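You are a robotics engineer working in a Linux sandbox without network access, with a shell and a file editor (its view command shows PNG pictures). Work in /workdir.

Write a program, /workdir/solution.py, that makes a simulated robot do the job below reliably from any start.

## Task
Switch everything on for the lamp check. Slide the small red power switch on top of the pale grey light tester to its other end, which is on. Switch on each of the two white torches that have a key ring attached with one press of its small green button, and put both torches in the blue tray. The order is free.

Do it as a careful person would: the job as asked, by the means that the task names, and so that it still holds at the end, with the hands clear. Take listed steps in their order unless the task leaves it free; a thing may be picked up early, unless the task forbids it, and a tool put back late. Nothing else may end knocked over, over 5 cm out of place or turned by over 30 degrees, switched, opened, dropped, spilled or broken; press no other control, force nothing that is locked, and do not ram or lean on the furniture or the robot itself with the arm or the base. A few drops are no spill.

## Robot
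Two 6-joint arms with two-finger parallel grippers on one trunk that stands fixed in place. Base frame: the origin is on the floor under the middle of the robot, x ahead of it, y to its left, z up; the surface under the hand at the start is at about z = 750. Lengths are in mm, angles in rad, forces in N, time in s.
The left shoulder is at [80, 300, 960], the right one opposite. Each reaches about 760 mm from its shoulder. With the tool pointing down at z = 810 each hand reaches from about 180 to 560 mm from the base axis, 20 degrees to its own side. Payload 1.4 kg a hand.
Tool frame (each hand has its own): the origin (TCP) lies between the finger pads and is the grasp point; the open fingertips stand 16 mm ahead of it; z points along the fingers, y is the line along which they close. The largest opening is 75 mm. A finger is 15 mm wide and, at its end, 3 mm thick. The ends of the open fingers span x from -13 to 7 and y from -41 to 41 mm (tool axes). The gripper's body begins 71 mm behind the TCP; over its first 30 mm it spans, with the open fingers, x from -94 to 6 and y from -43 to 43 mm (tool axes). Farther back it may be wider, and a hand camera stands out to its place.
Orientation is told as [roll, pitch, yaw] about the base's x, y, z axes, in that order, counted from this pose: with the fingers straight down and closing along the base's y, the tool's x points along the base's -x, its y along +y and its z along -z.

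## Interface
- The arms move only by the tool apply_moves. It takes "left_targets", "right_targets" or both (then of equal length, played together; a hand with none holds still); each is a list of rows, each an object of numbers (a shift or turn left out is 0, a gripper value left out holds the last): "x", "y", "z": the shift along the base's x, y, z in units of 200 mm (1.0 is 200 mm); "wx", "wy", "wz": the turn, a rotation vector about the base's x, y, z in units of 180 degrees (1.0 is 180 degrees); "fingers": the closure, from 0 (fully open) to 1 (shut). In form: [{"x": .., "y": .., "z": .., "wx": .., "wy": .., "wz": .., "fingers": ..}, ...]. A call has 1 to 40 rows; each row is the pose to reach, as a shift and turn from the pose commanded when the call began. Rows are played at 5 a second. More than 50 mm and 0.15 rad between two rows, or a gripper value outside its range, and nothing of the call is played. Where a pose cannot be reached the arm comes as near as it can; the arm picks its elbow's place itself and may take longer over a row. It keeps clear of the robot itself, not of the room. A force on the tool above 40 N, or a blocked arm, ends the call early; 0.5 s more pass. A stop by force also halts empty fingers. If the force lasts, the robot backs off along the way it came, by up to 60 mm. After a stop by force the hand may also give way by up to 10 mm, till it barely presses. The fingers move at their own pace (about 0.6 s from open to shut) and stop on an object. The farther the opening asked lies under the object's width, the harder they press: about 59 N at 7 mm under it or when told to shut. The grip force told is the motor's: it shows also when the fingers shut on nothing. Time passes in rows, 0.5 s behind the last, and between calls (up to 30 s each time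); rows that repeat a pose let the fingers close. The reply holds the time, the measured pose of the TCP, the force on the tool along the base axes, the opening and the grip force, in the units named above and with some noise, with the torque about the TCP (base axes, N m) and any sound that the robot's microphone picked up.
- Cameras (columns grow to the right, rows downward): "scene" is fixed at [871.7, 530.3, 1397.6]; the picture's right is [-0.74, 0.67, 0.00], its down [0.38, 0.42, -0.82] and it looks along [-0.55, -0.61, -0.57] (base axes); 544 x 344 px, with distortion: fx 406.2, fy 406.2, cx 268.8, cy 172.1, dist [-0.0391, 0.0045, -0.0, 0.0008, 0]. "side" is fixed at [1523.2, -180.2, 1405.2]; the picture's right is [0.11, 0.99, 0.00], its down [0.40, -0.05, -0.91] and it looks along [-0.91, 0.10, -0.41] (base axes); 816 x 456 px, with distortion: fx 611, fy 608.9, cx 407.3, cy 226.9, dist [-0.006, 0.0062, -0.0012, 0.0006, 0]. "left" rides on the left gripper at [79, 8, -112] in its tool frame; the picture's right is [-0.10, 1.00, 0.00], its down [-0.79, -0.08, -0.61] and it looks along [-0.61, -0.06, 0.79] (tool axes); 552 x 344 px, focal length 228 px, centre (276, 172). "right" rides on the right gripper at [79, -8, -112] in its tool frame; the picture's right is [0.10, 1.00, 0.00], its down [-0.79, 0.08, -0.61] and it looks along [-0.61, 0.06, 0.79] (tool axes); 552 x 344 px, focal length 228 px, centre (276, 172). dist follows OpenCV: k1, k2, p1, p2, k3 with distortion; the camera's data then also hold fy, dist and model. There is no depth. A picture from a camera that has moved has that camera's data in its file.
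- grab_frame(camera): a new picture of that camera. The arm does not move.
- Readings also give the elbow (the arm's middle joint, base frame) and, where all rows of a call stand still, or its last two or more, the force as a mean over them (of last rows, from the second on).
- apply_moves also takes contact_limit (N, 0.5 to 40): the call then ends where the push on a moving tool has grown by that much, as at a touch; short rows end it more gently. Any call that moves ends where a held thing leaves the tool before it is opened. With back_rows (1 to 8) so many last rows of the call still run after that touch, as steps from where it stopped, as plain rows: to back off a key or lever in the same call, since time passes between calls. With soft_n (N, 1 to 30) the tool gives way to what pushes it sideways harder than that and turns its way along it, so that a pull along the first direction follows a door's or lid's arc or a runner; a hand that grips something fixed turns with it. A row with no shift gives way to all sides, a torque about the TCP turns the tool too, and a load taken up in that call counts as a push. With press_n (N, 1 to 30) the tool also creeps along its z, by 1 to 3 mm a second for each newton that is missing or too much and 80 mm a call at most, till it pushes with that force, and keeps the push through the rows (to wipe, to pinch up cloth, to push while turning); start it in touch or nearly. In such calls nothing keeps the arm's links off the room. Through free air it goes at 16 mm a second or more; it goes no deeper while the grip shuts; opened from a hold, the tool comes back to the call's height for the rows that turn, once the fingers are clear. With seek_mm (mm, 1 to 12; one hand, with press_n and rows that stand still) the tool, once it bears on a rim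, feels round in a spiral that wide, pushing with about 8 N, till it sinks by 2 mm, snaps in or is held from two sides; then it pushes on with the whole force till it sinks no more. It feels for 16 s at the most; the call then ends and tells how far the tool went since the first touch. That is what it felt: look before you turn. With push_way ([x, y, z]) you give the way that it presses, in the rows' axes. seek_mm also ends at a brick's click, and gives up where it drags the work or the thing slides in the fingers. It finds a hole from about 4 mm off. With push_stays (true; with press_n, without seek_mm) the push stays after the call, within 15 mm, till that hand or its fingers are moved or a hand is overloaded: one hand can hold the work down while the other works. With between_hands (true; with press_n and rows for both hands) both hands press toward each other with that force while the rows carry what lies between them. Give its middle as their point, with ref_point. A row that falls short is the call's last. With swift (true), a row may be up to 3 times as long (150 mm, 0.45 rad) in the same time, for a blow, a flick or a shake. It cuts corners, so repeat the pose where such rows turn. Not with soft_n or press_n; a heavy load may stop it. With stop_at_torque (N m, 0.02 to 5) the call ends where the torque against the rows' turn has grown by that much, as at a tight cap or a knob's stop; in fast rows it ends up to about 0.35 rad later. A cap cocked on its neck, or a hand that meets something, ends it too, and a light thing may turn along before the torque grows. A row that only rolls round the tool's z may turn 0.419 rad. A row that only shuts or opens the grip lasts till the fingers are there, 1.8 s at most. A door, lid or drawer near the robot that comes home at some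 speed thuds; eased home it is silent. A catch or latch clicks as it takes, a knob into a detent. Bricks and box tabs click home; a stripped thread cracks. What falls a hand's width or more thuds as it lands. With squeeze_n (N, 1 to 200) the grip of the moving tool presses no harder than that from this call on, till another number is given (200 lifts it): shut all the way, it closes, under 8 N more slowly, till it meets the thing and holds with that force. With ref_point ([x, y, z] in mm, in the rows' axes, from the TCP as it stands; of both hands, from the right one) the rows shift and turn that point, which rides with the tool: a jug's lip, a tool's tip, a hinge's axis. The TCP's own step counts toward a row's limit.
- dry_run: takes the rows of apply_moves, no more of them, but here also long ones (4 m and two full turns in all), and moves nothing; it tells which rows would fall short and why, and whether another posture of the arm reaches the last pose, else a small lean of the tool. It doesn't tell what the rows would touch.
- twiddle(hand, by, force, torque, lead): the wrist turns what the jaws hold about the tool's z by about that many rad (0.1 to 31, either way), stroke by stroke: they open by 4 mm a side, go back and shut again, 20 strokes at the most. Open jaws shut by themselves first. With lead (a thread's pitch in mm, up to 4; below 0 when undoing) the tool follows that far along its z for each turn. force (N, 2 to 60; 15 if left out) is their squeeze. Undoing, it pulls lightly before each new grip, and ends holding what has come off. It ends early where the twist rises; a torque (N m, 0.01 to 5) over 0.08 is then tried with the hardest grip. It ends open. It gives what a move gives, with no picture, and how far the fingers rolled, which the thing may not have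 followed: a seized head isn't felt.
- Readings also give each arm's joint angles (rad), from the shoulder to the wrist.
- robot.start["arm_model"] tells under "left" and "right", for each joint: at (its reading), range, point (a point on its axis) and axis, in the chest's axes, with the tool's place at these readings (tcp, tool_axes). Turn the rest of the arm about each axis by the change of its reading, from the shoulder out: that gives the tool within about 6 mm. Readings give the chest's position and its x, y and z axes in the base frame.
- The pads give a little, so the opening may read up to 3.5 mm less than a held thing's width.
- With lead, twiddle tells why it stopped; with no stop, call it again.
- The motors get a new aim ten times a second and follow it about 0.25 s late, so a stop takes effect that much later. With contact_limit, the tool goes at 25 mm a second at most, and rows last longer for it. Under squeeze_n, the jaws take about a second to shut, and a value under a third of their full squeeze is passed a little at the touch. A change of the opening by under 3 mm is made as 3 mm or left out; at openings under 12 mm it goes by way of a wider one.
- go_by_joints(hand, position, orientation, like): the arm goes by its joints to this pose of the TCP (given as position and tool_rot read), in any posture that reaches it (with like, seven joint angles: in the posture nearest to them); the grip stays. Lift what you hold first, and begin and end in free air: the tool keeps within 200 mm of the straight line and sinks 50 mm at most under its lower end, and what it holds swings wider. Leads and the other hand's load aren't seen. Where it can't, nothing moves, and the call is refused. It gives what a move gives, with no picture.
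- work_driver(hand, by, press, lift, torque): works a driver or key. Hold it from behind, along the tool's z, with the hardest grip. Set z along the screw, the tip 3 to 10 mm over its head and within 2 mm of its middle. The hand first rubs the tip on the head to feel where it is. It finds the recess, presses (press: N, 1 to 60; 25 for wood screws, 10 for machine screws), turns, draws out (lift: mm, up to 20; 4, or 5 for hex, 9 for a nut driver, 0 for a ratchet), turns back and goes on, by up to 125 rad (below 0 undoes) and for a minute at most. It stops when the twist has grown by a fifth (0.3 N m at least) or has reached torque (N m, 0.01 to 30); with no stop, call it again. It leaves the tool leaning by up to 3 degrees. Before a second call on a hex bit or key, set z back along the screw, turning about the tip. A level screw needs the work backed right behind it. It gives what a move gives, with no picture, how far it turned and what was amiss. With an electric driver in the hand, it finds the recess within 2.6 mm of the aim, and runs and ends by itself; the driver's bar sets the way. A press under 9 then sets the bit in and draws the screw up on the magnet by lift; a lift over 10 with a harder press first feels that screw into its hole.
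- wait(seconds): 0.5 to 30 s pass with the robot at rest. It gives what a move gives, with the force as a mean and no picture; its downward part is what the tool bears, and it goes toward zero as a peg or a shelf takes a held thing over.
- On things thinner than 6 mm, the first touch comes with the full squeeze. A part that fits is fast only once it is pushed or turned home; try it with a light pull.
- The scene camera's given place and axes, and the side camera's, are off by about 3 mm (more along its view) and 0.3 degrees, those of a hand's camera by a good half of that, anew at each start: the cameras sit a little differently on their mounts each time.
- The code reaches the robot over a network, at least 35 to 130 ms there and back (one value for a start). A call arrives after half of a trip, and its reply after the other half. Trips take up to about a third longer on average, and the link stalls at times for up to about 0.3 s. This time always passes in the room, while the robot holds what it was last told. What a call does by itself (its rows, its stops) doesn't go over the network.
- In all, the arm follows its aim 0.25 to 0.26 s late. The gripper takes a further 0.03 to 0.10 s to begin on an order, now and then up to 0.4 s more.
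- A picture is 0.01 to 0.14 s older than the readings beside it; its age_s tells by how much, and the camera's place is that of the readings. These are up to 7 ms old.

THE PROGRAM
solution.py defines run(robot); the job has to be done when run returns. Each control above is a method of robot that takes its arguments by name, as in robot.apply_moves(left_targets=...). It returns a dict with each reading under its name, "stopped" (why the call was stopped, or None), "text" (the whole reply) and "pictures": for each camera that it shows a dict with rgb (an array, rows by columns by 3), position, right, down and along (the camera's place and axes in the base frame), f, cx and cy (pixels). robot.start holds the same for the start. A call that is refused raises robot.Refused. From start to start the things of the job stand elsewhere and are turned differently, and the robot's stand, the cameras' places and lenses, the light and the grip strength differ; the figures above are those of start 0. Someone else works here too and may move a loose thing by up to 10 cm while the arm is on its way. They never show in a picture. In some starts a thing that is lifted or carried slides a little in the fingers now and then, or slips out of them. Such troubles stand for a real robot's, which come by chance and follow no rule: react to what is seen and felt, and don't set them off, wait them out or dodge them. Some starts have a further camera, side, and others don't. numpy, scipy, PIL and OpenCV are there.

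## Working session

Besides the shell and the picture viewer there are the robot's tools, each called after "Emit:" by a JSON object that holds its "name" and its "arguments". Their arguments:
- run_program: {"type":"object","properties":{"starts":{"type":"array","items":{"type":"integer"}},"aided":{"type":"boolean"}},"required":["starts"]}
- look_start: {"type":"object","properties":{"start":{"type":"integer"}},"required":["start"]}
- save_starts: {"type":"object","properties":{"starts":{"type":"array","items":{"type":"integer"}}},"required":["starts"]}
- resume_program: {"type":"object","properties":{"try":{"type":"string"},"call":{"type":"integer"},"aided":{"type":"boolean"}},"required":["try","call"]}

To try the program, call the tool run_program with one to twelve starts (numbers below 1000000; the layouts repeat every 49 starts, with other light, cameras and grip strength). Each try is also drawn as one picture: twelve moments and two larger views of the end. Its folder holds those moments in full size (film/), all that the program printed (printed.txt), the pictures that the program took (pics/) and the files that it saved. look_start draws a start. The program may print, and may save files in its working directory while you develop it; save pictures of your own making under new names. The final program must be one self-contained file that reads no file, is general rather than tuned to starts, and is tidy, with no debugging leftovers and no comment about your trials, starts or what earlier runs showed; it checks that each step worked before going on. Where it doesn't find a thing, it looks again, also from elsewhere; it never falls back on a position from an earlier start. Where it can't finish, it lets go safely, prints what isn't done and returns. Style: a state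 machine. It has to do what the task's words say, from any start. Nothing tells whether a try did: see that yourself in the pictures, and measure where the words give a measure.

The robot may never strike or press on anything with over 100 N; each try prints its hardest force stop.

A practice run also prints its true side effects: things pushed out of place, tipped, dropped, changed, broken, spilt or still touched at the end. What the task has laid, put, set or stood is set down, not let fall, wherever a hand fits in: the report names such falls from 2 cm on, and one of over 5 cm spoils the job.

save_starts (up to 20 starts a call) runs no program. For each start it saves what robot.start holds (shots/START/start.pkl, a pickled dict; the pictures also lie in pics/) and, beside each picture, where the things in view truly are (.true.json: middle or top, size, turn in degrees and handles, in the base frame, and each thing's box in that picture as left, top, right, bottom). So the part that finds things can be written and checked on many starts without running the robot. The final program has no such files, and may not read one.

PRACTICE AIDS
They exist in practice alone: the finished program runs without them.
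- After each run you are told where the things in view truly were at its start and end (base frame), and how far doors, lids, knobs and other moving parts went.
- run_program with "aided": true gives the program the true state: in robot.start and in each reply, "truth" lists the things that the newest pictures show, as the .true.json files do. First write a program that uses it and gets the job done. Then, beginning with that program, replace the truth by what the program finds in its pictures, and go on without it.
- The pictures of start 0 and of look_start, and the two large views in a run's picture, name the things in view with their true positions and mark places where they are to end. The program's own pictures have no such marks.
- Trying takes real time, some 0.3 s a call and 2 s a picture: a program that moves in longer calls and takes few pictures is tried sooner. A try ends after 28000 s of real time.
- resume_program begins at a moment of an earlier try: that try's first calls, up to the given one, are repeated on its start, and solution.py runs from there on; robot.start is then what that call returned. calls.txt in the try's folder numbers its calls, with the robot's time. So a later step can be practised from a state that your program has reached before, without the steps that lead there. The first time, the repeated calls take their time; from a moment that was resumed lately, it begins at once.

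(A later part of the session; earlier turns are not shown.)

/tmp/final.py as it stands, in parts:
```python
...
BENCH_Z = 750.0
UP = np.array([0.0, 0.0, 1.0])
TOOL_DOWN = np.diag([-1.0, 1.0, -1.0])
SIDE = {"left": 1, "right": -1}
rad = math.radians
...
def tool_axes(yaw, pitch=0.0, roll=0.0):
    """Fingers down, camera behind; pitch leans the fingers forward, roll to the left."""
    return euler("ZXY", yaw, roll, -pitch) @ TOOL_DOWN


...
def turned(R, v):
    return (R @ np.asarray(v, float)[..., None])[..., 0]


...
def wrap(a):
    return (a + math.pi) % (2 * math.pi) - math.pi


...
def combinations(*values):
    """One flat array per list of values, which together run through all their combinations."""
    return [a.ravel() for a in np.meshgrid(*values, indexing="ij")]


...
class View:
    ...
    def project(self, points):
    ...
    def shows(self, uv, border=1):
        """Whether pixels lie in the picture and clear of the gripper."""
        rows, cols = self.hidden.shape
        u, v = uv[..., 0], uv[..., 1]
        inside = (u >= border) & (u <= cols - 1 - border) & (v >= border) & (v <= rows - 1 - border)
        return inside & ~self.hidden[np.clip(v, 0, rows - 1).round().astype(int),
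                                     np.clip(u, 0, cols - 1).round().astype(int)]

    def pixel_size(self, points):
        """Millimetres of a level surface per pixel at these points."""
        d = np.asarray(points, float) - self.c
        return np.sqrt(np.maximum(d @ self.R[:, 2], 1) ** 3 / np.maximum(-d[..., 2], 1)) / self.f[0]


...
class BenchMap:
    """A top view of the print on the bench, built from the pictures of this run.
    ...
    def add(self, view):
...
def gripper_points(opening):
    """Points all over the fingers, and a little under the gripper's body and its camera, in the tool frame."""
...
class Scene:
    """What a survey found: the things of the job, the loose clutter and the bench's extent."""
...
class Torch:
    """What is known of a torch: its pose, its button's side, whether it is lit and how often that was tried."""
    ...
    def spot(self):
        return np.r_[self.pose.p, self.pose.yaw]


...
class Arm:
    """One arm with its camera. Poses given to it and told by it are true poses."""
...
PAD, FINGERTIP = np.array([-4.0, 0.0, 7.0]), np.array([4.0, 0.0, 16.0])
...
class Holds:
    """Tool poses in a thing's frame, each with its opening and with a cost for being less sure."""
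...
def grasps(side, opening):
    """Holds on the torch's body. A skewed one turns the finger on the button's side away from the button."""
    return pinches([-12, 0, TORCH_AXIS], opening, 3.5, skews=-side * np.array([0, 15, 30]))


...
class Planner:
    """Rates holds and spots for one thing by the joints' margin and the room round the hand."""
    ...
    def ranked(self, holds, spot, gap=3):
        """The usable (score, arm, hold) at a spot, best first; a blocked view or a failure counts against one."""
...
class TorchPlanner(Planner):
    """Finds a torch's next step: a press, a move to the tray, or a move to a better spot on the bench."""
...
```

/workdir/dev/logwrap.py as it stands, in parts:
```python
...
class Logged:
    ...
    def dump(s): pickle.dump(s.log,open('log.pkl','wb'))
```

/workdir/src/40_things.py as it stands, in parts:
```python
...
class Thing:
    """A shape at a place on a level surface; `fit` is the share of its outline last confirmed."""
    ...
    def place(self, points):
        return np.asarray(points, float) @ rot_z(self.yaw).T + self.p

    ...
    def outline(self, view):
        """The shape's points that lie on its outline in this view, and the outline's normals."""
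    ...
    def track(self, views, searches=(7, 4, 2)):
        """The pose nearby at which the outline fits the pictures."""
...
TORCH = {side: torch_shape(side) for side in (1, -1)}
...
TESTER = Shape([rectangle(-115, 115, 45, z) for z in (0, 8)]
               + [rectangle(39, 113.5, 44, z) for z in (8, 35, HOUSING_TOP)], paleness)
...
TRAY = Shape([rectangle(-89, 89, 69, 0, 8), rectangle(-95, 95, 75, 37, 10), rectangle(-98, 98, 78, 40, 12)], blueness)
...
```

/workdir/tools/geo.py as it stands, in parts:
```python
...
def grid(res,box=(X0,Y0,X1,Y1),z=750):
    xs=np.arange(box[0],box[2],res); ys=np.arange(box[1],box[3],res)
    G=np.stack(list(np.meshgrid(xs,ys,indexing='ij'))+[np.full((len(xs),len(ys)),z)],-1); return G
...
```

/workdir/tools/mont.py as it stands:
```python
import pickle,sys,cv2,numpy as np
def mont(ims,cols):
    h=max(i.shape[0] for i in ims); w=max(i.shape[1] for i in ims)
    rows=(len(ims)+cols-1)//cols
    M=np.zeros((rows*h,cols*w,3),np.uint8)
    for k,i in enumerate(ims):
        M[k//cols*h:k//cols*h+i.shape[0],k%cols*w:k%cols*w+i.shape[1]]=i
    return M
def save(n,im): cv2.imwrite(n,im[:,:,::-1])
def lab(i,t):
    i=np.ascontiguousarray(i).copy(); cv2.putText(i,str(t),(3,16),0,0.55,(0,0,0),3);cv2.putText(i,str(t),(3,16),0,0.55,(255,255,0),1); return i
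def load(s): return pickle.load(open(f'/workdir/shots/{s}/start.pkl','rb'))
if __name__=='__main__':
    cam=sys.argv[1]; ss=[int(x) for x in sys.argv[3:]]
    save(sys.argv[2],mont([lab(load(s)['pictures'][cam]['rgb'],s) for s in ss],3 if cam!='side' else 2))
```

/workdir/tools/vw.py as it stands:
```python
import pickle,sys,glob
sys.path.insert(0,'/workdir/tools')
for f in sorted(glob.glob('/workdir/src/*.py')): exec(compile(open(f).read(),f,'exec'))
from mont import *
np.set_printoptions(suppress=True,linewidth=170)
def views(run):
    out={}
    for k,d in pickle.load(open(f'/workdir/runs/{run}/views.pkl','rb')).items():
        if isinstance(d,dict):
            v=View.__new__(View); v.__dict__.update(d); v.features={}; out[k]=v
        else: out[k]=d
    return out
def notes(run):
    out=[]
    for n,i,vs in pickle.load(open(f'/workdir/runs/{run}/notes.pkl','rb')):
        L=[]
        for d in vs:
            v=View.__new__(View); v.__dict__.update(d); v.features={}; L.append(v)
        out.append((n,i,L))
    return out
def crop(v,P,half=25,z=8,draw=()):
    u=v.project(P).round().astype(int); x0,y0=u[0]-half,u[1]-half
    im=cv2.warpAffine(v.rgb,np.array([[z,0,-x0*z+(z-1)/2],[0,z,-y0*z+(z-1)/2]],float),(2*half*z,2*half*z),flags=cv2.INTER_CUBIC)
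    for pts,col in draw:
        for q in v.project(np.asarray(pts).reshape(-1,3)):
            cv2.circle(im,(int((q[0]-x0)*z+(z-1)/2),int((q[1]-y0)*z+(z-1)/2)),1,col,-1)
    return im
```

```bash
cd /workdir; head -30 runs/033_start35/dbg.txt; echo ....; head -40 runs/033_start36/dbg.txt;  python - <<'P'
from PIL import Image
def sheet(run,names,out,cols=2,scale=1.3):
    ims=[Image.open(f'/workdir/runs/{run}/pics/{n}.png').convert('RGB') for n in names]
    w,h=552,344
    S=Image.new('RGB',(w*cols,h*((len(ims)+cols-1)//cols)))
    for i,im in enumerate(ims): S.paste(im.resize((w,h)),(i%cols*w,i//cols*h))
    S=S.resize((int(S.width*scale),int(S.height*scale)),Image.LANCZOS);S.save(out)
sheet('032_start36',['007_left','027_left','054_left','093_left'],'/workdir/v/a36.png')
P
```

```text
/workdir/runs/033_start35
chart scene 2 (array([-1. ,  1.7,  3. ]), array([-0.18, -0.11,  0.25]))
chart side 2 (array([-0.6,  0.5,  1.9]), array([-0.08,  0.  , -0.22]))
      cand [622. 123. 750.] -144 0.62 0.95 False
      cand [406. 252. 750.] -3 0.37 0.23 False
      cand [457.  -0. 750.] -179 0.32 0.97 False
[0] survey
      cand [623. 122. 750.] -146 0.56 0.82 True
      cand [457.  -0. 750.] -179 0.51 0.95 True
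    [(array([491.1, 252.5, 750. ]), -1.4), (array([ 442.1, -129. ,  750. ]), -71.7), (array([622.9, 122.4, 750. ]), -145.7), (array([457.4,  -0.2, 750. ]), -179.3)] [False, False]
[33] choose
[33] slide
   tester [489.6 250.6 750. ] -0.0 0.99 (array([547.5, 221.8, 812. ]), 0.9, 1.0) True 19
   tester [489.4 250.4 750. ] -0.1 0.9 (array([547.2, 221.7, 812. ]), 1.0, 1.0) True 24
   tester [489.  250.4 750. ] -0.2 0.84 (array([547.5, 221.8, 812. ]), 1.5, 1.0) True 31
   miss [-2.8 -1.1 -1.2] [-0.   0.7 -0.2]
   tester [489.1 250.4 750. ] -0.2 0.83 (array([547.4, 221.8, 812. ]), 1.3, 1.0) True 35
   miss [-0.6 -0.6  0.2] [-0.1  0.3 -0.2]
   bear [ -0.  -0. -16.] [-1.9 -0.7 -2.8] [ 0.   0.6 -0.1] lead [-45.   7. -54.] [-2.6, -0.1, 15.4] 10.9
   bear [  5.  -0. -16.] [ 6.2 -0.1 -2.5] [ 0.2 -1.1  0.2] lead [-16.   5. -46.] [-2.6, -0.3, 14.2] 10.9
   gone 8.1 7.0
   bear [  5.  -0. -16.] [ 1.1  0.4 -2.8] [ 0.2 -0.4  0.2] lead [-11.   4. -47.] [-12.2, 1.3, 14.5] 10.9
   gone 11.1 10.0
   bear [  5.  -0. -16.] [-1.6  0.4 -2.7] [0.3 0.  0.2] lead [ -8.   4. -48.] [-9.9, 0.4, 14.4] 10.9
   gone 11.4 10.0
   bear [  6.5  -0.  -16. ] [-1.5  0.8 -2.4] [0.3 0.3 0.2] lead [  2.   4. -45.] [-9.0, -0.2, 15.0] 10.9
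   gone 11.8 10.0
   bear [  8.  -0. -16.] [-1.4  0.9 -2.3] [0.3 0.3 0.2] lead [ 13.   3. -41.] [-11.4, 0.9, 14.2] 10.9
   gone 12.3 10.2
   bear [  9.5  -0.  -16. ] [-1.3  0.7 -2.3] [0.3 0.4 0.2] lead [ 24.   3. -37.] [-13.4, 0.4, 14.4] 10.9
....
/workdir/runs/033_start36
chart scene 2 (array([-3.6, -0.4, -4.1]), array([ 0.  ,  0.  , -0.44]))
chart side 2 (array([-2.9, -3.1,  2.5]), array([-0.15,  0.1 , -0.11]))
      cand [422. 138. 750.] -31 0.73 0.91 False
      cand [572. 187. 750.] 2 0.47 0.38 False
      cand [673. 136. 750.] 35 0.42 0.29 False
      cand [572. 188. 750.] 4 0.4 0.36 False
[0] survey
      cand [423. 139. 750.] -31 0.66 0.95 True
      cand [572. 187. 750.] 1 0.48 0.2 False
      cand [572. 188. 750.] 3 0.46 0.37 False
      cand [673. 136. 750.] 35 0.31 0.28 False
      cand [686.  98. 750.] 66 0.29 0.31 False
      cand [423. 139. 750.] -31 0.67 0.95 True
      cand [573. 188. 750.] 3 0.44 0.36 False
      cand [572. 188. 750.] 3 0.42 0.39 False
      cand [673. 136. 750.] 35 0.3 0.29 False
      cand [423. 138. 750.] -31 0.65 0.98 True
      cand [572. 188. 750.] 3 0.46 0.38 False
      cand [573. 188. 750.] 3 0.45 0.35 False
      cand [423. 139. 750.] -31 0.64 0.98 True
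      cand [572. 188. 750.] 3 0.49 0.39 False
      cand [572. 188. 750.] 3 0.49 0.37 False
      cand [673. 136. 750.] 35 0.29 0.35 False
    [(array([490.2, 250.5, 750. ]), -0.8), (array([ 386.4, -234.9,  750. ]), 27.0), (array([422.8, 138.5, 750. ]), -31.0)] [False]
[147] choose
[147] slide
   tester [489.1 249.9 750. ] -0.1 0.86 (array([547.2, 220.9, 812. ]), 1.2, 1.0) True 75
   tester [489.  249.5 750. ] -0.1 0.83 (array([547.1, 221. , 812. ]), 1.2, 1.0) True 80
   tester [488.8 249.4 750. ] -0.1 0.73 (array([547.2, 220.8, 812. ]), 1.4, 1.0) True 87
   miss [-1.6 -1.1 -0.9] [-0.   0.4 -0.3]
   bear [ -0.  -0. -16.] [-2.   0.2 -4.1] [0.1 0.5 0. ] lead [-49.   8. -54.] [0.4, -1.2, 14.9] 11.0
   bear [  5.  -0. -16.] [ 0.1  1.6 -3.6] [0.2 0.2 0.3] lead [-14.   6. -45.] [-3.8, 0.3, 15.1] 11.0
   gone 2.1 1.0
   bear [  5.  -0. -16.] [-1.6  1.7 -3.7] [0.2 0.2 0.3] lead [-13.   6. -46.] [-8.0, 0.9, 13.0] 11.0
   gone 2.5 1.1
   bear [  6.5  -0.  -16. ] [ 2.7  1.8 -3.3] [ 0.2 -0.4  0.3] lead [ -6.   5. -42.] [-7.6, 1.1, 13.2] 11.0
   gone 7.2 5.8
   bear [  6.5  -0.  -16. ] [ 2.9  2.1 -3.3] [ 0.3 -0.6  0.4] lead [ -6.   5. -43.] [-9.6, 0.3, 14.1] 11.0
   gone 12.1 10.7
```

View /workdir/v/a36.png

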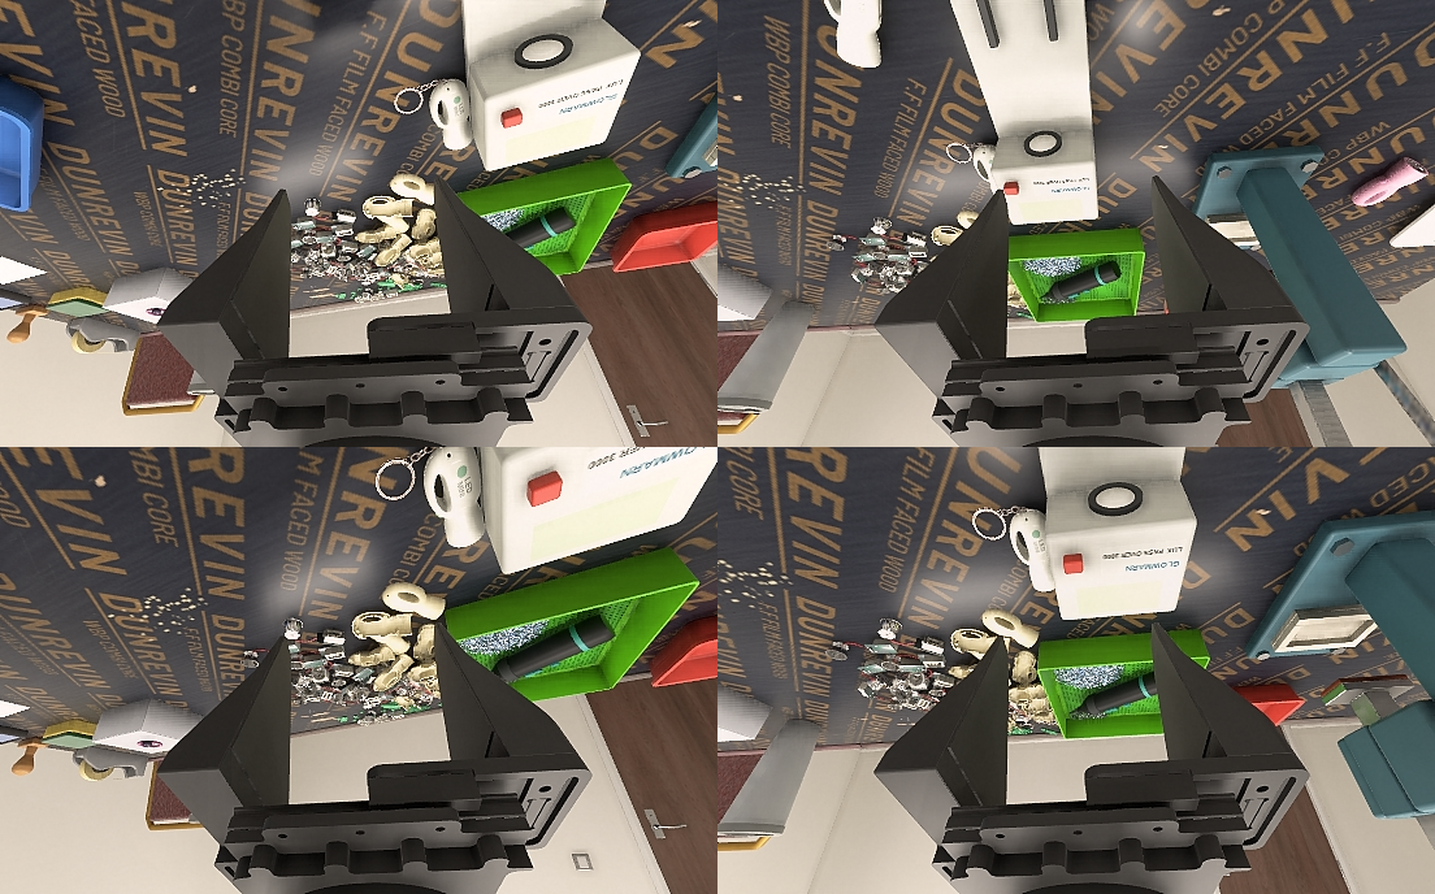

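```bash
cd /workdir; ls shots/0; python - <<'P'
import json,glob
d=json.load(open(glob.glob('/workdir/shots/0/**/*scene.true.json',recursive=True)[0]))
print(type(d)); 
for t in (d if isinstance(d,list) else d.get('things',d)): 
    if 'torch' in str(t.get('name','')) or 'tester' in str(t.get('name','')) or 'tray' in str(t.get('name','')): print(t)
P
cat > /tmp/off.py <<'P'
exec(open('/workdir/tools/vw.py').read())
def load(run):
    N=notes(run); log=pickle.load(open(f'/workdir/runs/{run}/log.pkl','rb'))
    class R: start=log[0][2]
    views=[vs for n,i,vs in N if n=='survey'][0]
    bench=BenchMap(); [bench.add(v) for v in views]
    arms=[Arm(R,h,bench) for h in SIDE]
    return N,views,bench,arms
P
python - <<'P'
exec(open('/tmp/off.py').read())
N,views,bench,arms=load('033_start36')
T=Thing(TORCH[1],[573,188,750],rad(3))
ims=[]
for n,i,vs in N:
    if n in('left','right'):
        v=vs[0]; 
        if v.shows(v.project(T.p+12*UP)) and v.pixel_size(T.p)<1.3:
            t=T.track([v]); print(n,i,v.pixel_size(T.p).round(2),t.p.round(1),round(math.degrees(t.yaw),1),round(t.fit,2))
            ims.append(crop(v,T.p+12*UP,70,4,[(t.place(t.outline(v)[0]),(255,0,0))]))
from PIL import Image
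Image.fromarray(np.vstack([np.hstack(ims[:3]),np.hstack(ims[3:6])])).save('/workdir/v/b36.png')
P
```

```text
pics
start.pkl
<class 'dict'>
{'name': 'tester power slider', 'centre': [547.0, 221.0, 817.0], 'handles': [[547.0, 221.0, 818.0]], 'moves': 'slides', 'axis': [1.0, 0.0, 0.0], 'now': 0.0, 'shut_open': [0.0, 10.0], 'box': [285, 297, 294, 306]}
{'name': 'torch', 'centre': [423.0, 75.0, 762.0], 'size': [63.0, 26.0, 32.0], 'yaw': 155.0, 'tilt': 100, 'foot_top_z': [745.0, 779.0], 'box': [252, 235, 298, 259]}
{'name': 'blue parts tray', 'centre': [383.0, -273.0, 770.0], 'size': [150.0, 190.0, 40.0], 'yaw': 144.0, 'tilt': 0, 'foot_top_z': [750.0, 790.0], 'box': [174, 142, 235, 195]}
{'name': 'torch', 'centre': [645.0, 36.0, 762.0], 'size': [63.0, 26.0, 32.0], 'yaw': -44.0, 'tilt': 100, 'foot_top_z': [745.0, 779.0], 'box': [168, 275, 211, 297]}
{'name': 'light tester', 'centre': [490.0, 250.0, 781.0], 'size': [90.0, 230.0, 62.0], 'yaw': -90.0, 'tilt': 0, 'foot_top_z': [750.0, 812.0], 'box': [259, 268, 379, 351]}
left 5 1.27 [572.5 188.2 750. ] 2.8 0.92
left 23 1.11 [572.6 188.3 750. ] 2.7 0.97
left 39 1.04 [573.5 188.2 750. ] 2.9 0.86
left 43 0.87 [572.2 188.1 750. ] 2.9 0.96
left 61 1.27 [572.5 188.1 750. ] 2.8 0.95
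left 75 1.13 [572.6 188.3 750. ] 3.1 0.58
left 80 1.13 [572.6 188.3 750. ] 2.9 0.55
left 87 1.05 [572.4 188.3 750. ] 2.7 0.55
left 101 1.1 [572.3 188.3 750. ] 2.6 0.54
left 194 1.27 [572.4 188.  750. ] 2.6 0.94
left 204 1.11 [572.4 188.2 750. ] 2.5 0.96
left 220 1.05 [572.7 188.3 750. ] 2.5 0.94
left 224 0.87 [572.4 188.1 750. ] 2.7 0.95
left 242 1.27 [572.2 188.1 750. ] 2.6 0.92
```

View /workdir/v/b36.png

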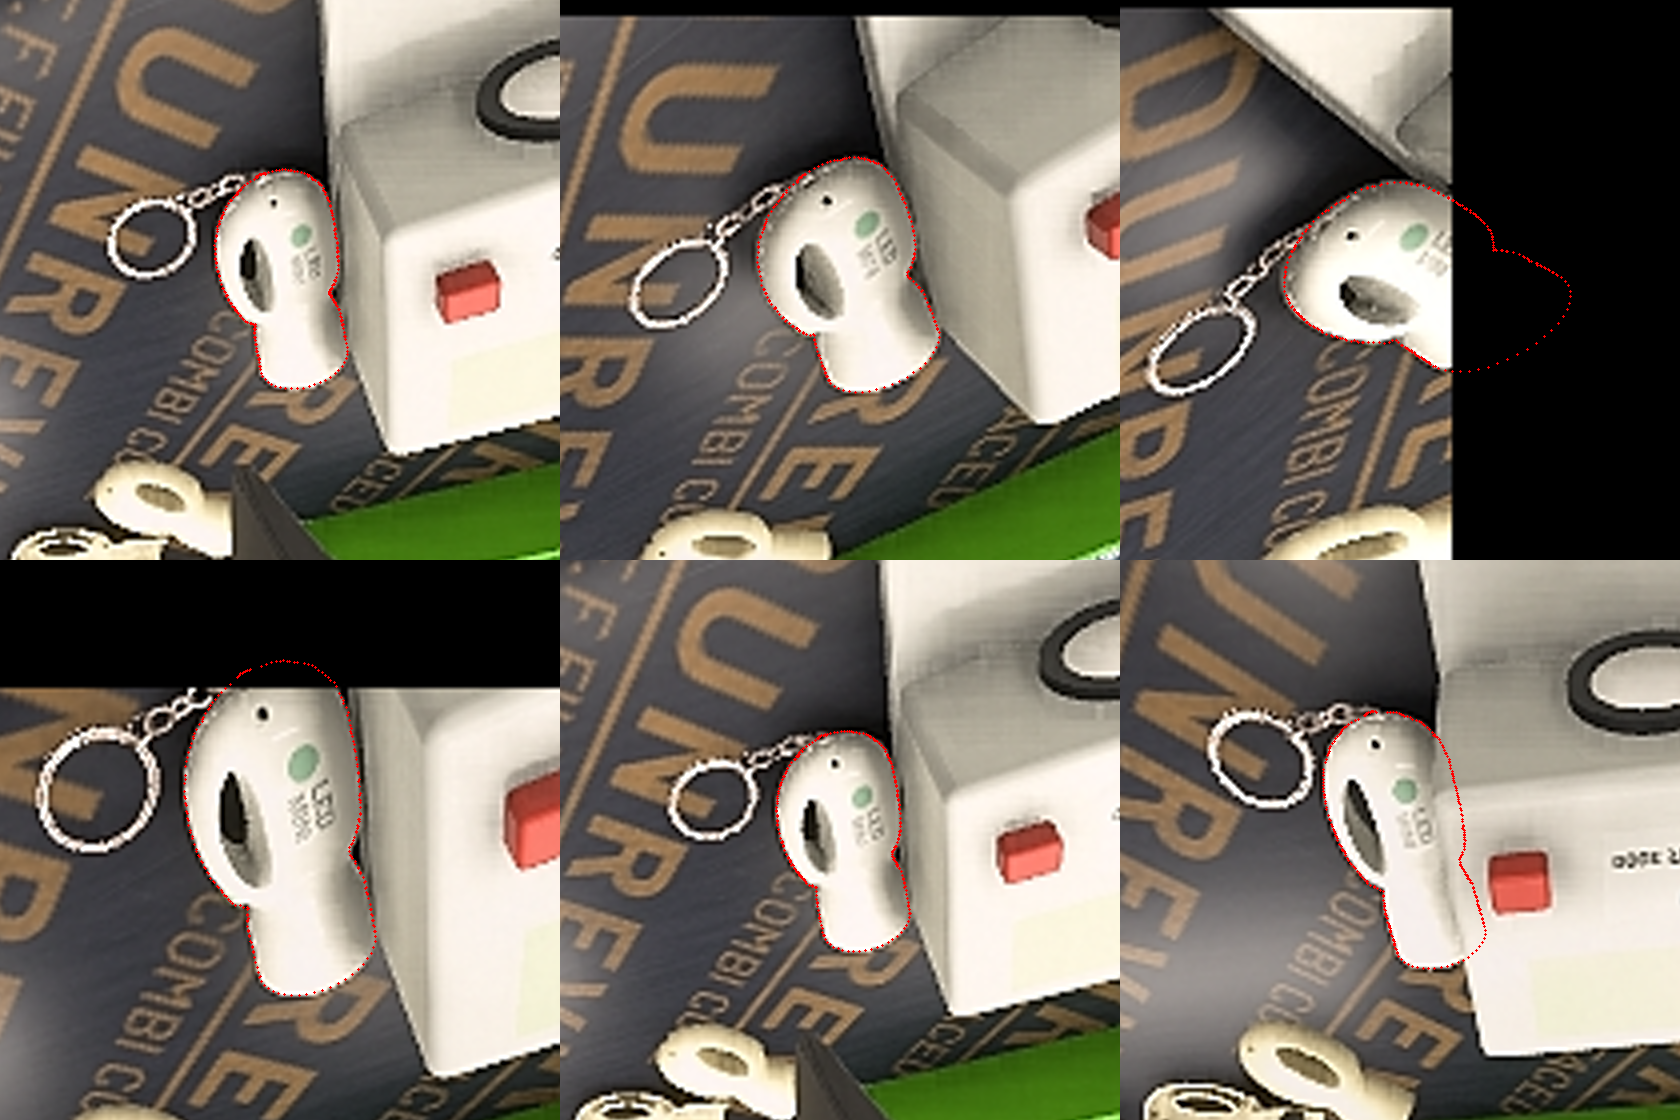

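```bash
cd /workdir; python - <<'P'
exec(open('/tmp/off.py').read())
import json,re
import matplotlib; matplotlib.use('Agg'); import matplotlib.pyplot as plt
fig,ax=plt.subplots(figsize=(13,8))
rows={}
for s in range(30):
    things=[]
    for f in glob.glob(f'/workdir/shots/{s}/**/*.true.json',recursive=True):
        d=json.load(open(f)); things+= d if isinstance(d,list) else d.get('things')
    te=[t for t in things if t['name']=='light tester'][0]['centre']; tr=[t for t in things if t['name']=='blue parts tray'][0]
    to={(tuple(t['centre'][:2]),t['yaw']) for t in things if t['name']=='torch'}
    rows[s]=(te,tr,to)
    dx=te[0]-490
    print(s,te[0],tr['centre'][:2],tr['yaw'],sorted(to))
    T=Thing(TRAY,[tr['centre'][0]-dx,tr['centre'][1],750],rad(tr['yaw']+90)); q=T.place(TRAY.rings[2]); ax.plot(-q[:,1],q[:,0],'b',lw=.3)
    for c,y in to:
        T=Thing(TORCH[1],[c[0]-dx,c[1],750],rad(y)); q=T.place([[-31,0,0],[31,0,0]]); ax.plot(-q[:,1],q[:,0],'r'); ax.plot(-q[1,1],q[1,0],'ro',ms=3); ax.text(-c[1],c[0]-dx,str(s),fontsize=7)
T=Thing(TESTER,[490,250,750],0)
for r in (0,2): q=T.place(TESTER.rings[r]); ax.plot(-q[:,1],q[:,0],'k')
ax.set_aspect('equal'); ax.grid(); plt.savefig('/workdir/v/dist.png',dpi=90,bbox_inches='tight')
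P
```

```text
Traceback (most recent call last):
  File "<stdin>", line 3, in <module>
ModuleNotFoundError: No module named 'matplotlib'
```

View /workdir/v/dist.png

```text
The path /workdir/v/dist.png does not exist. Please provide a valid path.
```

```bash
cd /workdir; python - <<'P'
exec(open('/tmp/off.py').read())
import json,re
im=np.full((1000,1700,3),255,np.uint8)
def px(q): q=np.atleast_2d(q); return np.c_[750-2*q[:,1],1450-2*q[:,0]].round().astype(np.int32)
rows={}
for s in range(30):
    things=[]
    for f in glob.glob(f'/workdir/shots/{s}/**/*.true.json',recursive=True):
        d=json.load(open(f)); things+= d if isinstance(d,list) else d.get('things')
    te=[t for t in things if t['name']=='light tester'][0]['centre']; tr=[t for t in things if t['name']=='blue parts tray'][0]
    to={(tuple(t['centre'][:2]),t['yaw']) for t in things if t['name']=='torch'}
    rows[s]=(te,tr,to)
    dx=te[0]-490
    print(s,te[0],tr['centre'][:2],tr['yaw'],sorted(to))
    T=Thing(TRAY,[tr['centre'][0]-dx,tr['centre'][1],750],rad(tr['yaw']+90)); cv2.polylines(im,[px(T.place(TRAY.rings[2]))],True,(150,150,255))
    for c,y in to:
        T=Thing(TORCH[1],[c[0]-dx,c[1],750],rad(y)); q=px(T.place([[-31,0,0],[31,0,0]])); cv2.polylines(im,[q],False,(255,0,0),2); cv2.circle(im,tuple(q[1].tolist()),4,(255,0,0),-1); cv2.putText(im,str(s),tuple(px(T.p)[0].tolist()),0,.5,(0,0,0))
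T=Thing(TESTER,[490,250,750],0)
for r in (0,2): cv2.polylines(im,[px(T.place(TESTER.rings[r]))],True,(0,0,0))
from PIL import Image; Image.fromarray(im).save('/workdir/v/dist.png')
pickle.dump(rows,open('/tmp/rows.pkl','wb'))
P
```

```text
0 490.0 [383.0, -273.0] 144.0 [((423.0, 75.0), 155.0), ((645.0, 36.0), -44.0)]
1 440.0 [361.0, -96.0] -120.0 [((374.0, 215.0), 58.0), ((508.0, -9.0), 126.0)]
2 490.0 [498.0, -299.0] 90.0 [((510.0, -7.0), -67.0), ((640.0, 570.0), 159.0), ((651.0, -103.0), -110.0)]
3 490.0 [498.0, -249.0] 102.0 [((465.0, 28.0), -134.0), ((588.0, 14.0), -130.0)]
4 440.0 [329.0, -147.0] 106.0 [((412.0, 174.0), -19.0), ((540.0, 93.0), 13.0)]
5 490.0 [456.0, -327.0] 23.0 [((376.0, -88.0), 140.0), ((541.0, 25.0), 167.0), ((640.0, 570.0), 159.0)]
6 540.0 [560.0, -134.0] -120.0 [((459.0, 136.0), 95.0), ((606.0, 153.0), 114.0)]
7 540.0 [563.0, -257.0] -84.0 [((508.0, 78.0), 166.0), ((639.0, -42.0), -56.0)]
8 440.0 [444.0, -115.0] 85.0 [((386.0, 82.0), 64.0), ((519.0, 100.0), -103.0)]
9 540.0 [487.0, -79.0] -79.0 [((470.0, 118.0), -135.0), ((663.0, 129.0), 9.0)]
10 490.0 [373.0, -343.0] 83.0 [((368.0, -116.0), 165.0), ((595.0, -58.0), 166.0), ((640.0, 570.0), 159.0)]
11 540.0 [479.0, -300.0] 118.0 [((529.0, 45.0), -134.0), ((627.0, 108.0), -1.0), ((690.0, 570.0), 159.0)]
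12 440.0 [438.0, -306.0] -146.0 [((337.0, 24.0), 61.0), ((473.0, -108.0), -172.0)]
13 440.0 [444.0, -291.0] 164.0 [((390.0, -23.0), -17.0), ((549.0, -59.0), 74.0)]
14 540.0 [544.0, -307.0] 135.0 [((520.0, -125.0), -143.0), ((604.0, -21.0), 134.0)]
15 440.0 [368.0, -315.0] -1.0 [((459.0, -54.0), 23.0), ((466.0, 132.0), -50.0)]
16 490.0 [403.0, -192.0] -38.0 [((529.0, 4.0), -91.0), ((594.0, -140.0), -172.0)]
17 490.0 [427.0, -326.0] -142.0 [((459.0, 50.0), -165.0), ((599.0, 150.0), -66.0)]
18 540.0 [434.0, -260.0] 151.0 [((526.0, 92.0), 157.0), ((598.0, -45.0), 52.0), ((690.0, 570.0), 159.0)]
19 490.0 [454.0, -297.0] 120.0 [((360.0, -31.0), 99.0), ((596.0, -88.0), 29.0), ((640.0, 570.0), 159.0)]
20 490.0 [377.0, -264.0] -77.0 [((417.0, -44.0), 13.0), ((596.0, 45.0), 4.0)]
21 540.0 [418.0, -97.0] 170.0 [((508.0, 104.0), -79.0), ((649.0, 215.0), 64.0)]
22 540.0 [563.0, -211.0] -35.0 [((455.0, 24.0), -72.0), ((578.0, 49.0), 110.0), ((690.0, 570.0), 159.0)]
23 440.0 [297.0, -144.0] 116.0 [((363.0, 41.0), -111.0), ((553.0, 147.0), 158.0)]
24 490.0 [463.0, -200.0] -81.0 [((399.0, 123.0), -16.0), ((594.0, 135.0), -49.0)]
25 490.0 [450.0, -214.0] 8.0 [((374.0, 94.0), -87.0), ((572.0, -16.0), 93.0)]
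26 490.0 [505.0, -190.0] -7.0 [((372.0, 8.0), 123.0), ((507.0, 48.0), 58.0)]
27 311.0 [588.0, -218.0] -68.0 [((337.0, 80.0), -146.0), ((433.0, 201.0), 59.0)]
28 490.0 [493.0, -180.0] 168.0 [((389.0, -4.0), -103.0), ((515.0, 30.0), 88.0), ((640.0, 570.0), 159.0)]
29 540.0 [467.0, -291.0] 1.0 [((429.0, -102.0), 95.0), ((595.0, 4.0), -103.0), ((690.0, 570.0), 159.0)]
```

View /workdir/v/dist.png

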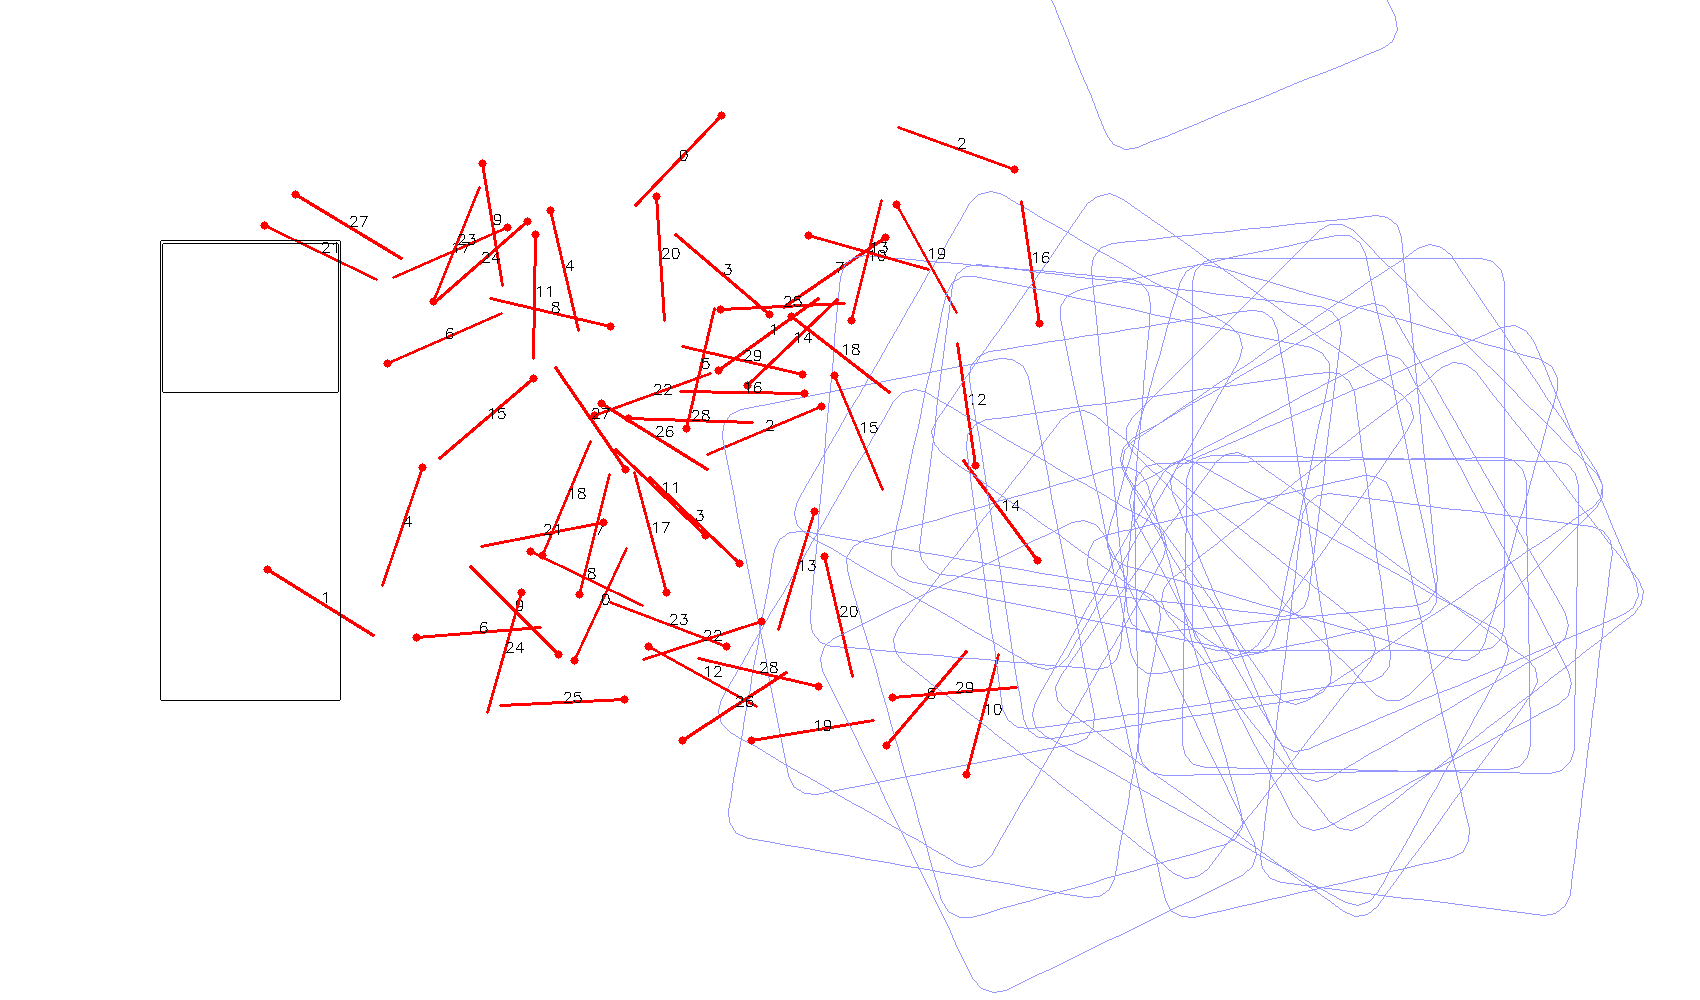

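```bash
cd /workdir; cp -r src src_033; cat >> /tmp/off.py <<'P'
def pinches2(middle, opening, floor, pad=PAD, skews=(0,), rolls=(0, -10, 10, -18, 18, -25, 25), ways=(0,180), pitches=(-25,-15, 0, 10, 20, 27, 33, 38)):
    way, skew, pitch, roll = np.radians(combinations(ways, skews, pitches, rolls))
    R = tool_axes(way + skew, pitch, roll)
    opening = np.minimum(opening + 16 * np.abs(skew) - 14 * np.abs(roll)*(opening<70),75)
    p = middle - turned(R, pad)
    lowest = p[:, 2] + (R[:, 2] @ gripper_points(0).T).min(1) - opening / 2 * np.abs(R[:, 2, 1])
    p[:, 2] += np.maximum(floor * (1 - 1.8 * np.abs(roll)) - lowest, 0)
    return Holds(p, R, opening, 0.1 * np.abs(pitch - 0.1) + 0.5 * np.abs(roll) + 0.4 * np.abs(skew))
def ang(h): return Rotation.from_matrix(h.R @ TOOL_DOWN).as_euler('ZXY', degrees=True).round() * [1, 1, -1]
P
python - <<'P'
exec(open('/tmp/off.py').read())
for run,pose in (('033_start35',([457.4,-.2,750],-179.3)),('033_start36',([572.4,188.2,750],2.8))):
    N,views,bench,arms=load(run)
    sc=Scene(views,bench)
    t=Torch(Thing(TORCH[1],pose[0],rad(pose[1]))); sc.torches=[t]
    pl=TorchPlanner(sc,arms,[],t)
    print(run)
    for name,H in (('body43',pinches2([-12,0,12.2],43,3.5,skews=(0,-15,-30,15,30))),('head44',pinches2([23,2,12.2],44,3.5)),('head38',pinches2([23,2,12.2],38,3.5)),
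       ('ends',pinches2([0,1,12.2],75,3.5,ways=(90,270),rolls=(0,-5,5,-10,10,-14,14)))):
      for gap in (3,0):
        o=pl.ranked(H,t.spot(),gap)
        print(' ',name,gap,len(o),[(round(s,2),a.hand,ang(h).tolist(),h.p.round(1).tolist()) for s,a,h in o[:4]])
P
```

```text
      cand [623. 122. 750.] -146 0.56 0.82 False
      cand [457.  -0. 750.] -179 0.51 0.95 False
033_start35
  body43 3 0 []
  body43 0 0 []
  head44 3 0 []
  head44 0 0 []
  head38 3 0 []
  head38 0 8 [(np.float64(-0.21), 'left', [180.0, -25.0, 10.0], [28.2, -0.6, 22.6]), (np.float64(-0.22), 'left', [180.0, -25.0, 20.0], [29.2, -0.2, 22.6]), (np.float64(-0.24), 'left', [180.0, -25.0, 27.0], [29.7, 0.1, 22.4]), (np.float64(-0.25), 'left', [180.0, -25.0, 33.0], [30.2, 0.4, 22.1])]
  ends 3 52 [(np.float64(0.17), 'left', [90.0, 0.0, 33.0], [-0.0, -6.2, 18.2]), (np.float64(0.16), 'left', [90.0, 0.0, 38.0], [-0.0, -6.5, 17.8]), (np.float64(0.15), 'left', [90.0, -5.0, 20.0], [-0.5, -5.2, 21.7]), (np.float64(0.14), 'left', [90.0, -5.0, 27.0], [-0.4, -5.7, 21.5])]
  ends 0 58 [(np.float64(0.17), 'left', [90.0, 0.0, 33.0], [-0.0, -6.2, 18.2]), (np.float64(0.16), 'left', [90.0, 0.0, 38.0], [-0.0, -6.5, 17.8]), (np.float64(0.15), 'left', [90.0, -5.0, 20.0], [-0.5, -5.2, 21.7]), (np.float64(0.14), 'left', [90.0, -5.0, 27.0], [-0.4, -5.7, 21.5])]
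      cand [423. 139. 750.] -31 0.66 0.95 False
      cand [572. 187. 750.] 1 0.48 0.2 False
      cand [572. 188. 750.] 3 0.46 0.37 False
      cand [673. 136. 750.] 35 0.31 0.28 False
      cand [686.  98. 750.] 66 0.29 0.31 False
033_start36
  body43 3 0 []
  body43 0 0 []
  head44 3 0 []
  head44 0 0 []
  head38 3 0 []
  head38 0 0 []
  ends 3 1 [(np.float64(-0.61), 'left', [-90.0, 14.0, -15.0], [-1.9, 3.1, 27.1])]
  ends 0 3 [(np.float64(-0.51), 'left', [-90.0, 14.0, -0.0], [-1.7, 5.0, 26.3]), (np.float64(-0.61), 'left', [-90.0, 14.0, -15.0], [-1.9, 3.1, 27.1]), (np.float64(-0.66), 'left', [-90.0, 5.0, -0.0], [-0.6, 5.0, 21.4])]
```

```bash
cd /workdir; nproc; cat > /tmp/syn.py <<'P'
exec(open('/tmp/off.py').read())
import io,contextlib,time
from multiprocessing import Pool
cv2.setNumThreads(1)
N,views,bench,arms=load('033_start35')
with contextlib.redirect_stdout(io.StringIO()): base=Scene(views,bench)
base.clutter.heights[:]=BENCH_Z
def gap_to(thing,rings,torch):
    P=torch.place(torch.shape.coarse).reshape(-1,3)[:,:2]
    c=thing.place(rings)[:,:2].astype(np.float32)
    return -max(cv2.pointPolygonTest(c,(float(x),float(y)),True) for x,y in P[::2])
def make(seed):
    r=np.random.default_rng(seed)
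    dx=r.choice([-50,0,50])
    sc=copy.copy(base)
    sc.tester=Thing(TESTER,[490+dx,250,750],0.0)
    sc.tray=Thing(TRAY,[r.uniform(345,520)+dx,r.uniform(-340,-80),750],r.uniform(0,6.28))
    n=0
    while True:
        t=Thing(TORCH[1],[r.uniform(360,640)+dx,r.uniform(-140,215),750],r.uniform(0,6.28))
        g1,g2=gap_to(sc.tester,TESTER.rings[0],t),gap_to(sc.tray,TRAY.rings[0],t)-2
        if min(g1,g2)>0: break
    sc.torches=[Torch(t)]
    return sc,g1,g2
P
cat > /tmp/s1.py <<'P'
exec(open('/tmp/syn.py').read())
G=dict(b50=(grasps(1,50),3),b43=(grasps(1,43),3),b430=(grasps(1,43),0),h44=(pinches2([23,2,12.2],44,3.5),3),h38=(pinches2([23,2,12.2],38,3.5),3),
  ends=(pinches2([0,1,12.2],75,3.5,ways=(90,270),rolls=(0,-5,5,-10,10,-14,14)),3))
E=G['ends'][0]
# the tail's finger has to get low enough
tail_high=E.p[:,2]+16*E.R[:,2,2]-32*E.R[:,2,1]*np.sign(E.R[:,0,1])
G['ends']=(E[tail_high<9],3)
def job(seed):
    sc,g1,g2=make(seed); t=sc.torches[0]
    if min(g1,g2)>45: return seed,g1,g2,None
    pl=Planner(sc,arms,[],t)
    return seed,g1,g2,{k:len(pl.ranked(H,t.spot(),g)) for k,(H,g) in G.items()},t.spot()
with Pool(8) as P: res=P.map(job,range(3000),20)
pickle.dump(res,open('/tmp/s1.pkl','wb'))
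near=[r for r in res if r[3]]
print(len(res),len(near))
def fails(keys): return [r for r in near if not any(r[3][k] for k in keys)]
for keys in (['b50'],['b50','b43'],['b50','b43','b430'],['b50','b43','h44','h38'],['b50','b43','ends'],['b50','b43','ends','b430'],list(G)):
    f=fails(keys); print(keys,len(f),'tester',sum(r[1]<r[2] for r in f),'tray',sum(r[1]>=r[2] for r in f))
for r in fails(list(G))[:40]: print(r[0],round(r[1]),round(r[2]),r[4][:2].round(),round(math.degrees(wrap(r[4][3]))))
P
time python /tmp/s1.py
```

```text
2
3000 862
['b50'] 86 tester 25 tray 61
['b50', 'b43'] 81 tester 24 tray 57
['b50', 'b43', 'b430'] 67 tester 20 tray 47
['b50', 'b43', 'h44', 'h38'] 43 tester 13 tray 30
['b50', 'b43', 'ends'] 53 tester 19 tray 34
['b50', 'b43', 'ends', 'b430'] 43 tester 16 tray 27
['b50', 'b43', 'b430', 'h44', 'h38', 'ends'] 25 tester 8 tray 17
4 180 15 [580.  -6.] -71
40 2 173 [553. 187.] 171
179 185 18 [656.  -1.] -17
216 303 2 [ 540. -129.] 37
249 6 174 [652. 183.] 5
330 237 4 [599. -67.] 64
706 7 325 [676. 176.] -73
1169 167 5 [649.   3.] 56
1186 293 3 [ 579. -123.] 58
1246 283 4 [613. -94.] 171
1248 255 32 [646. -71.] -18
1266 284 2 [ 543. -111.] 90
1649 37 218 [688. 148.] -86
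1786 2 170 [616. 186.] 170
2003 261 24 [685. -90.] 73
2048 286 6 [ 682. -111.] 44
2380 268 0 [583. -96.] 83
2388 182 5 [434.   1.] -24
2423 16 307 [685. 198.] 87
2474 214 10 [316. -43.] 76
2496 267 8 [579. -86.] -30
2519 215 5 [645. -39.] 137
2520 327 8 [ 598. -139.] -173
2578 6 361 [686. 209.] -53
2607 34 419 [687. 155.] -98
real	0m33.592s
user	0m59.013s
sys	0m0.279s
```

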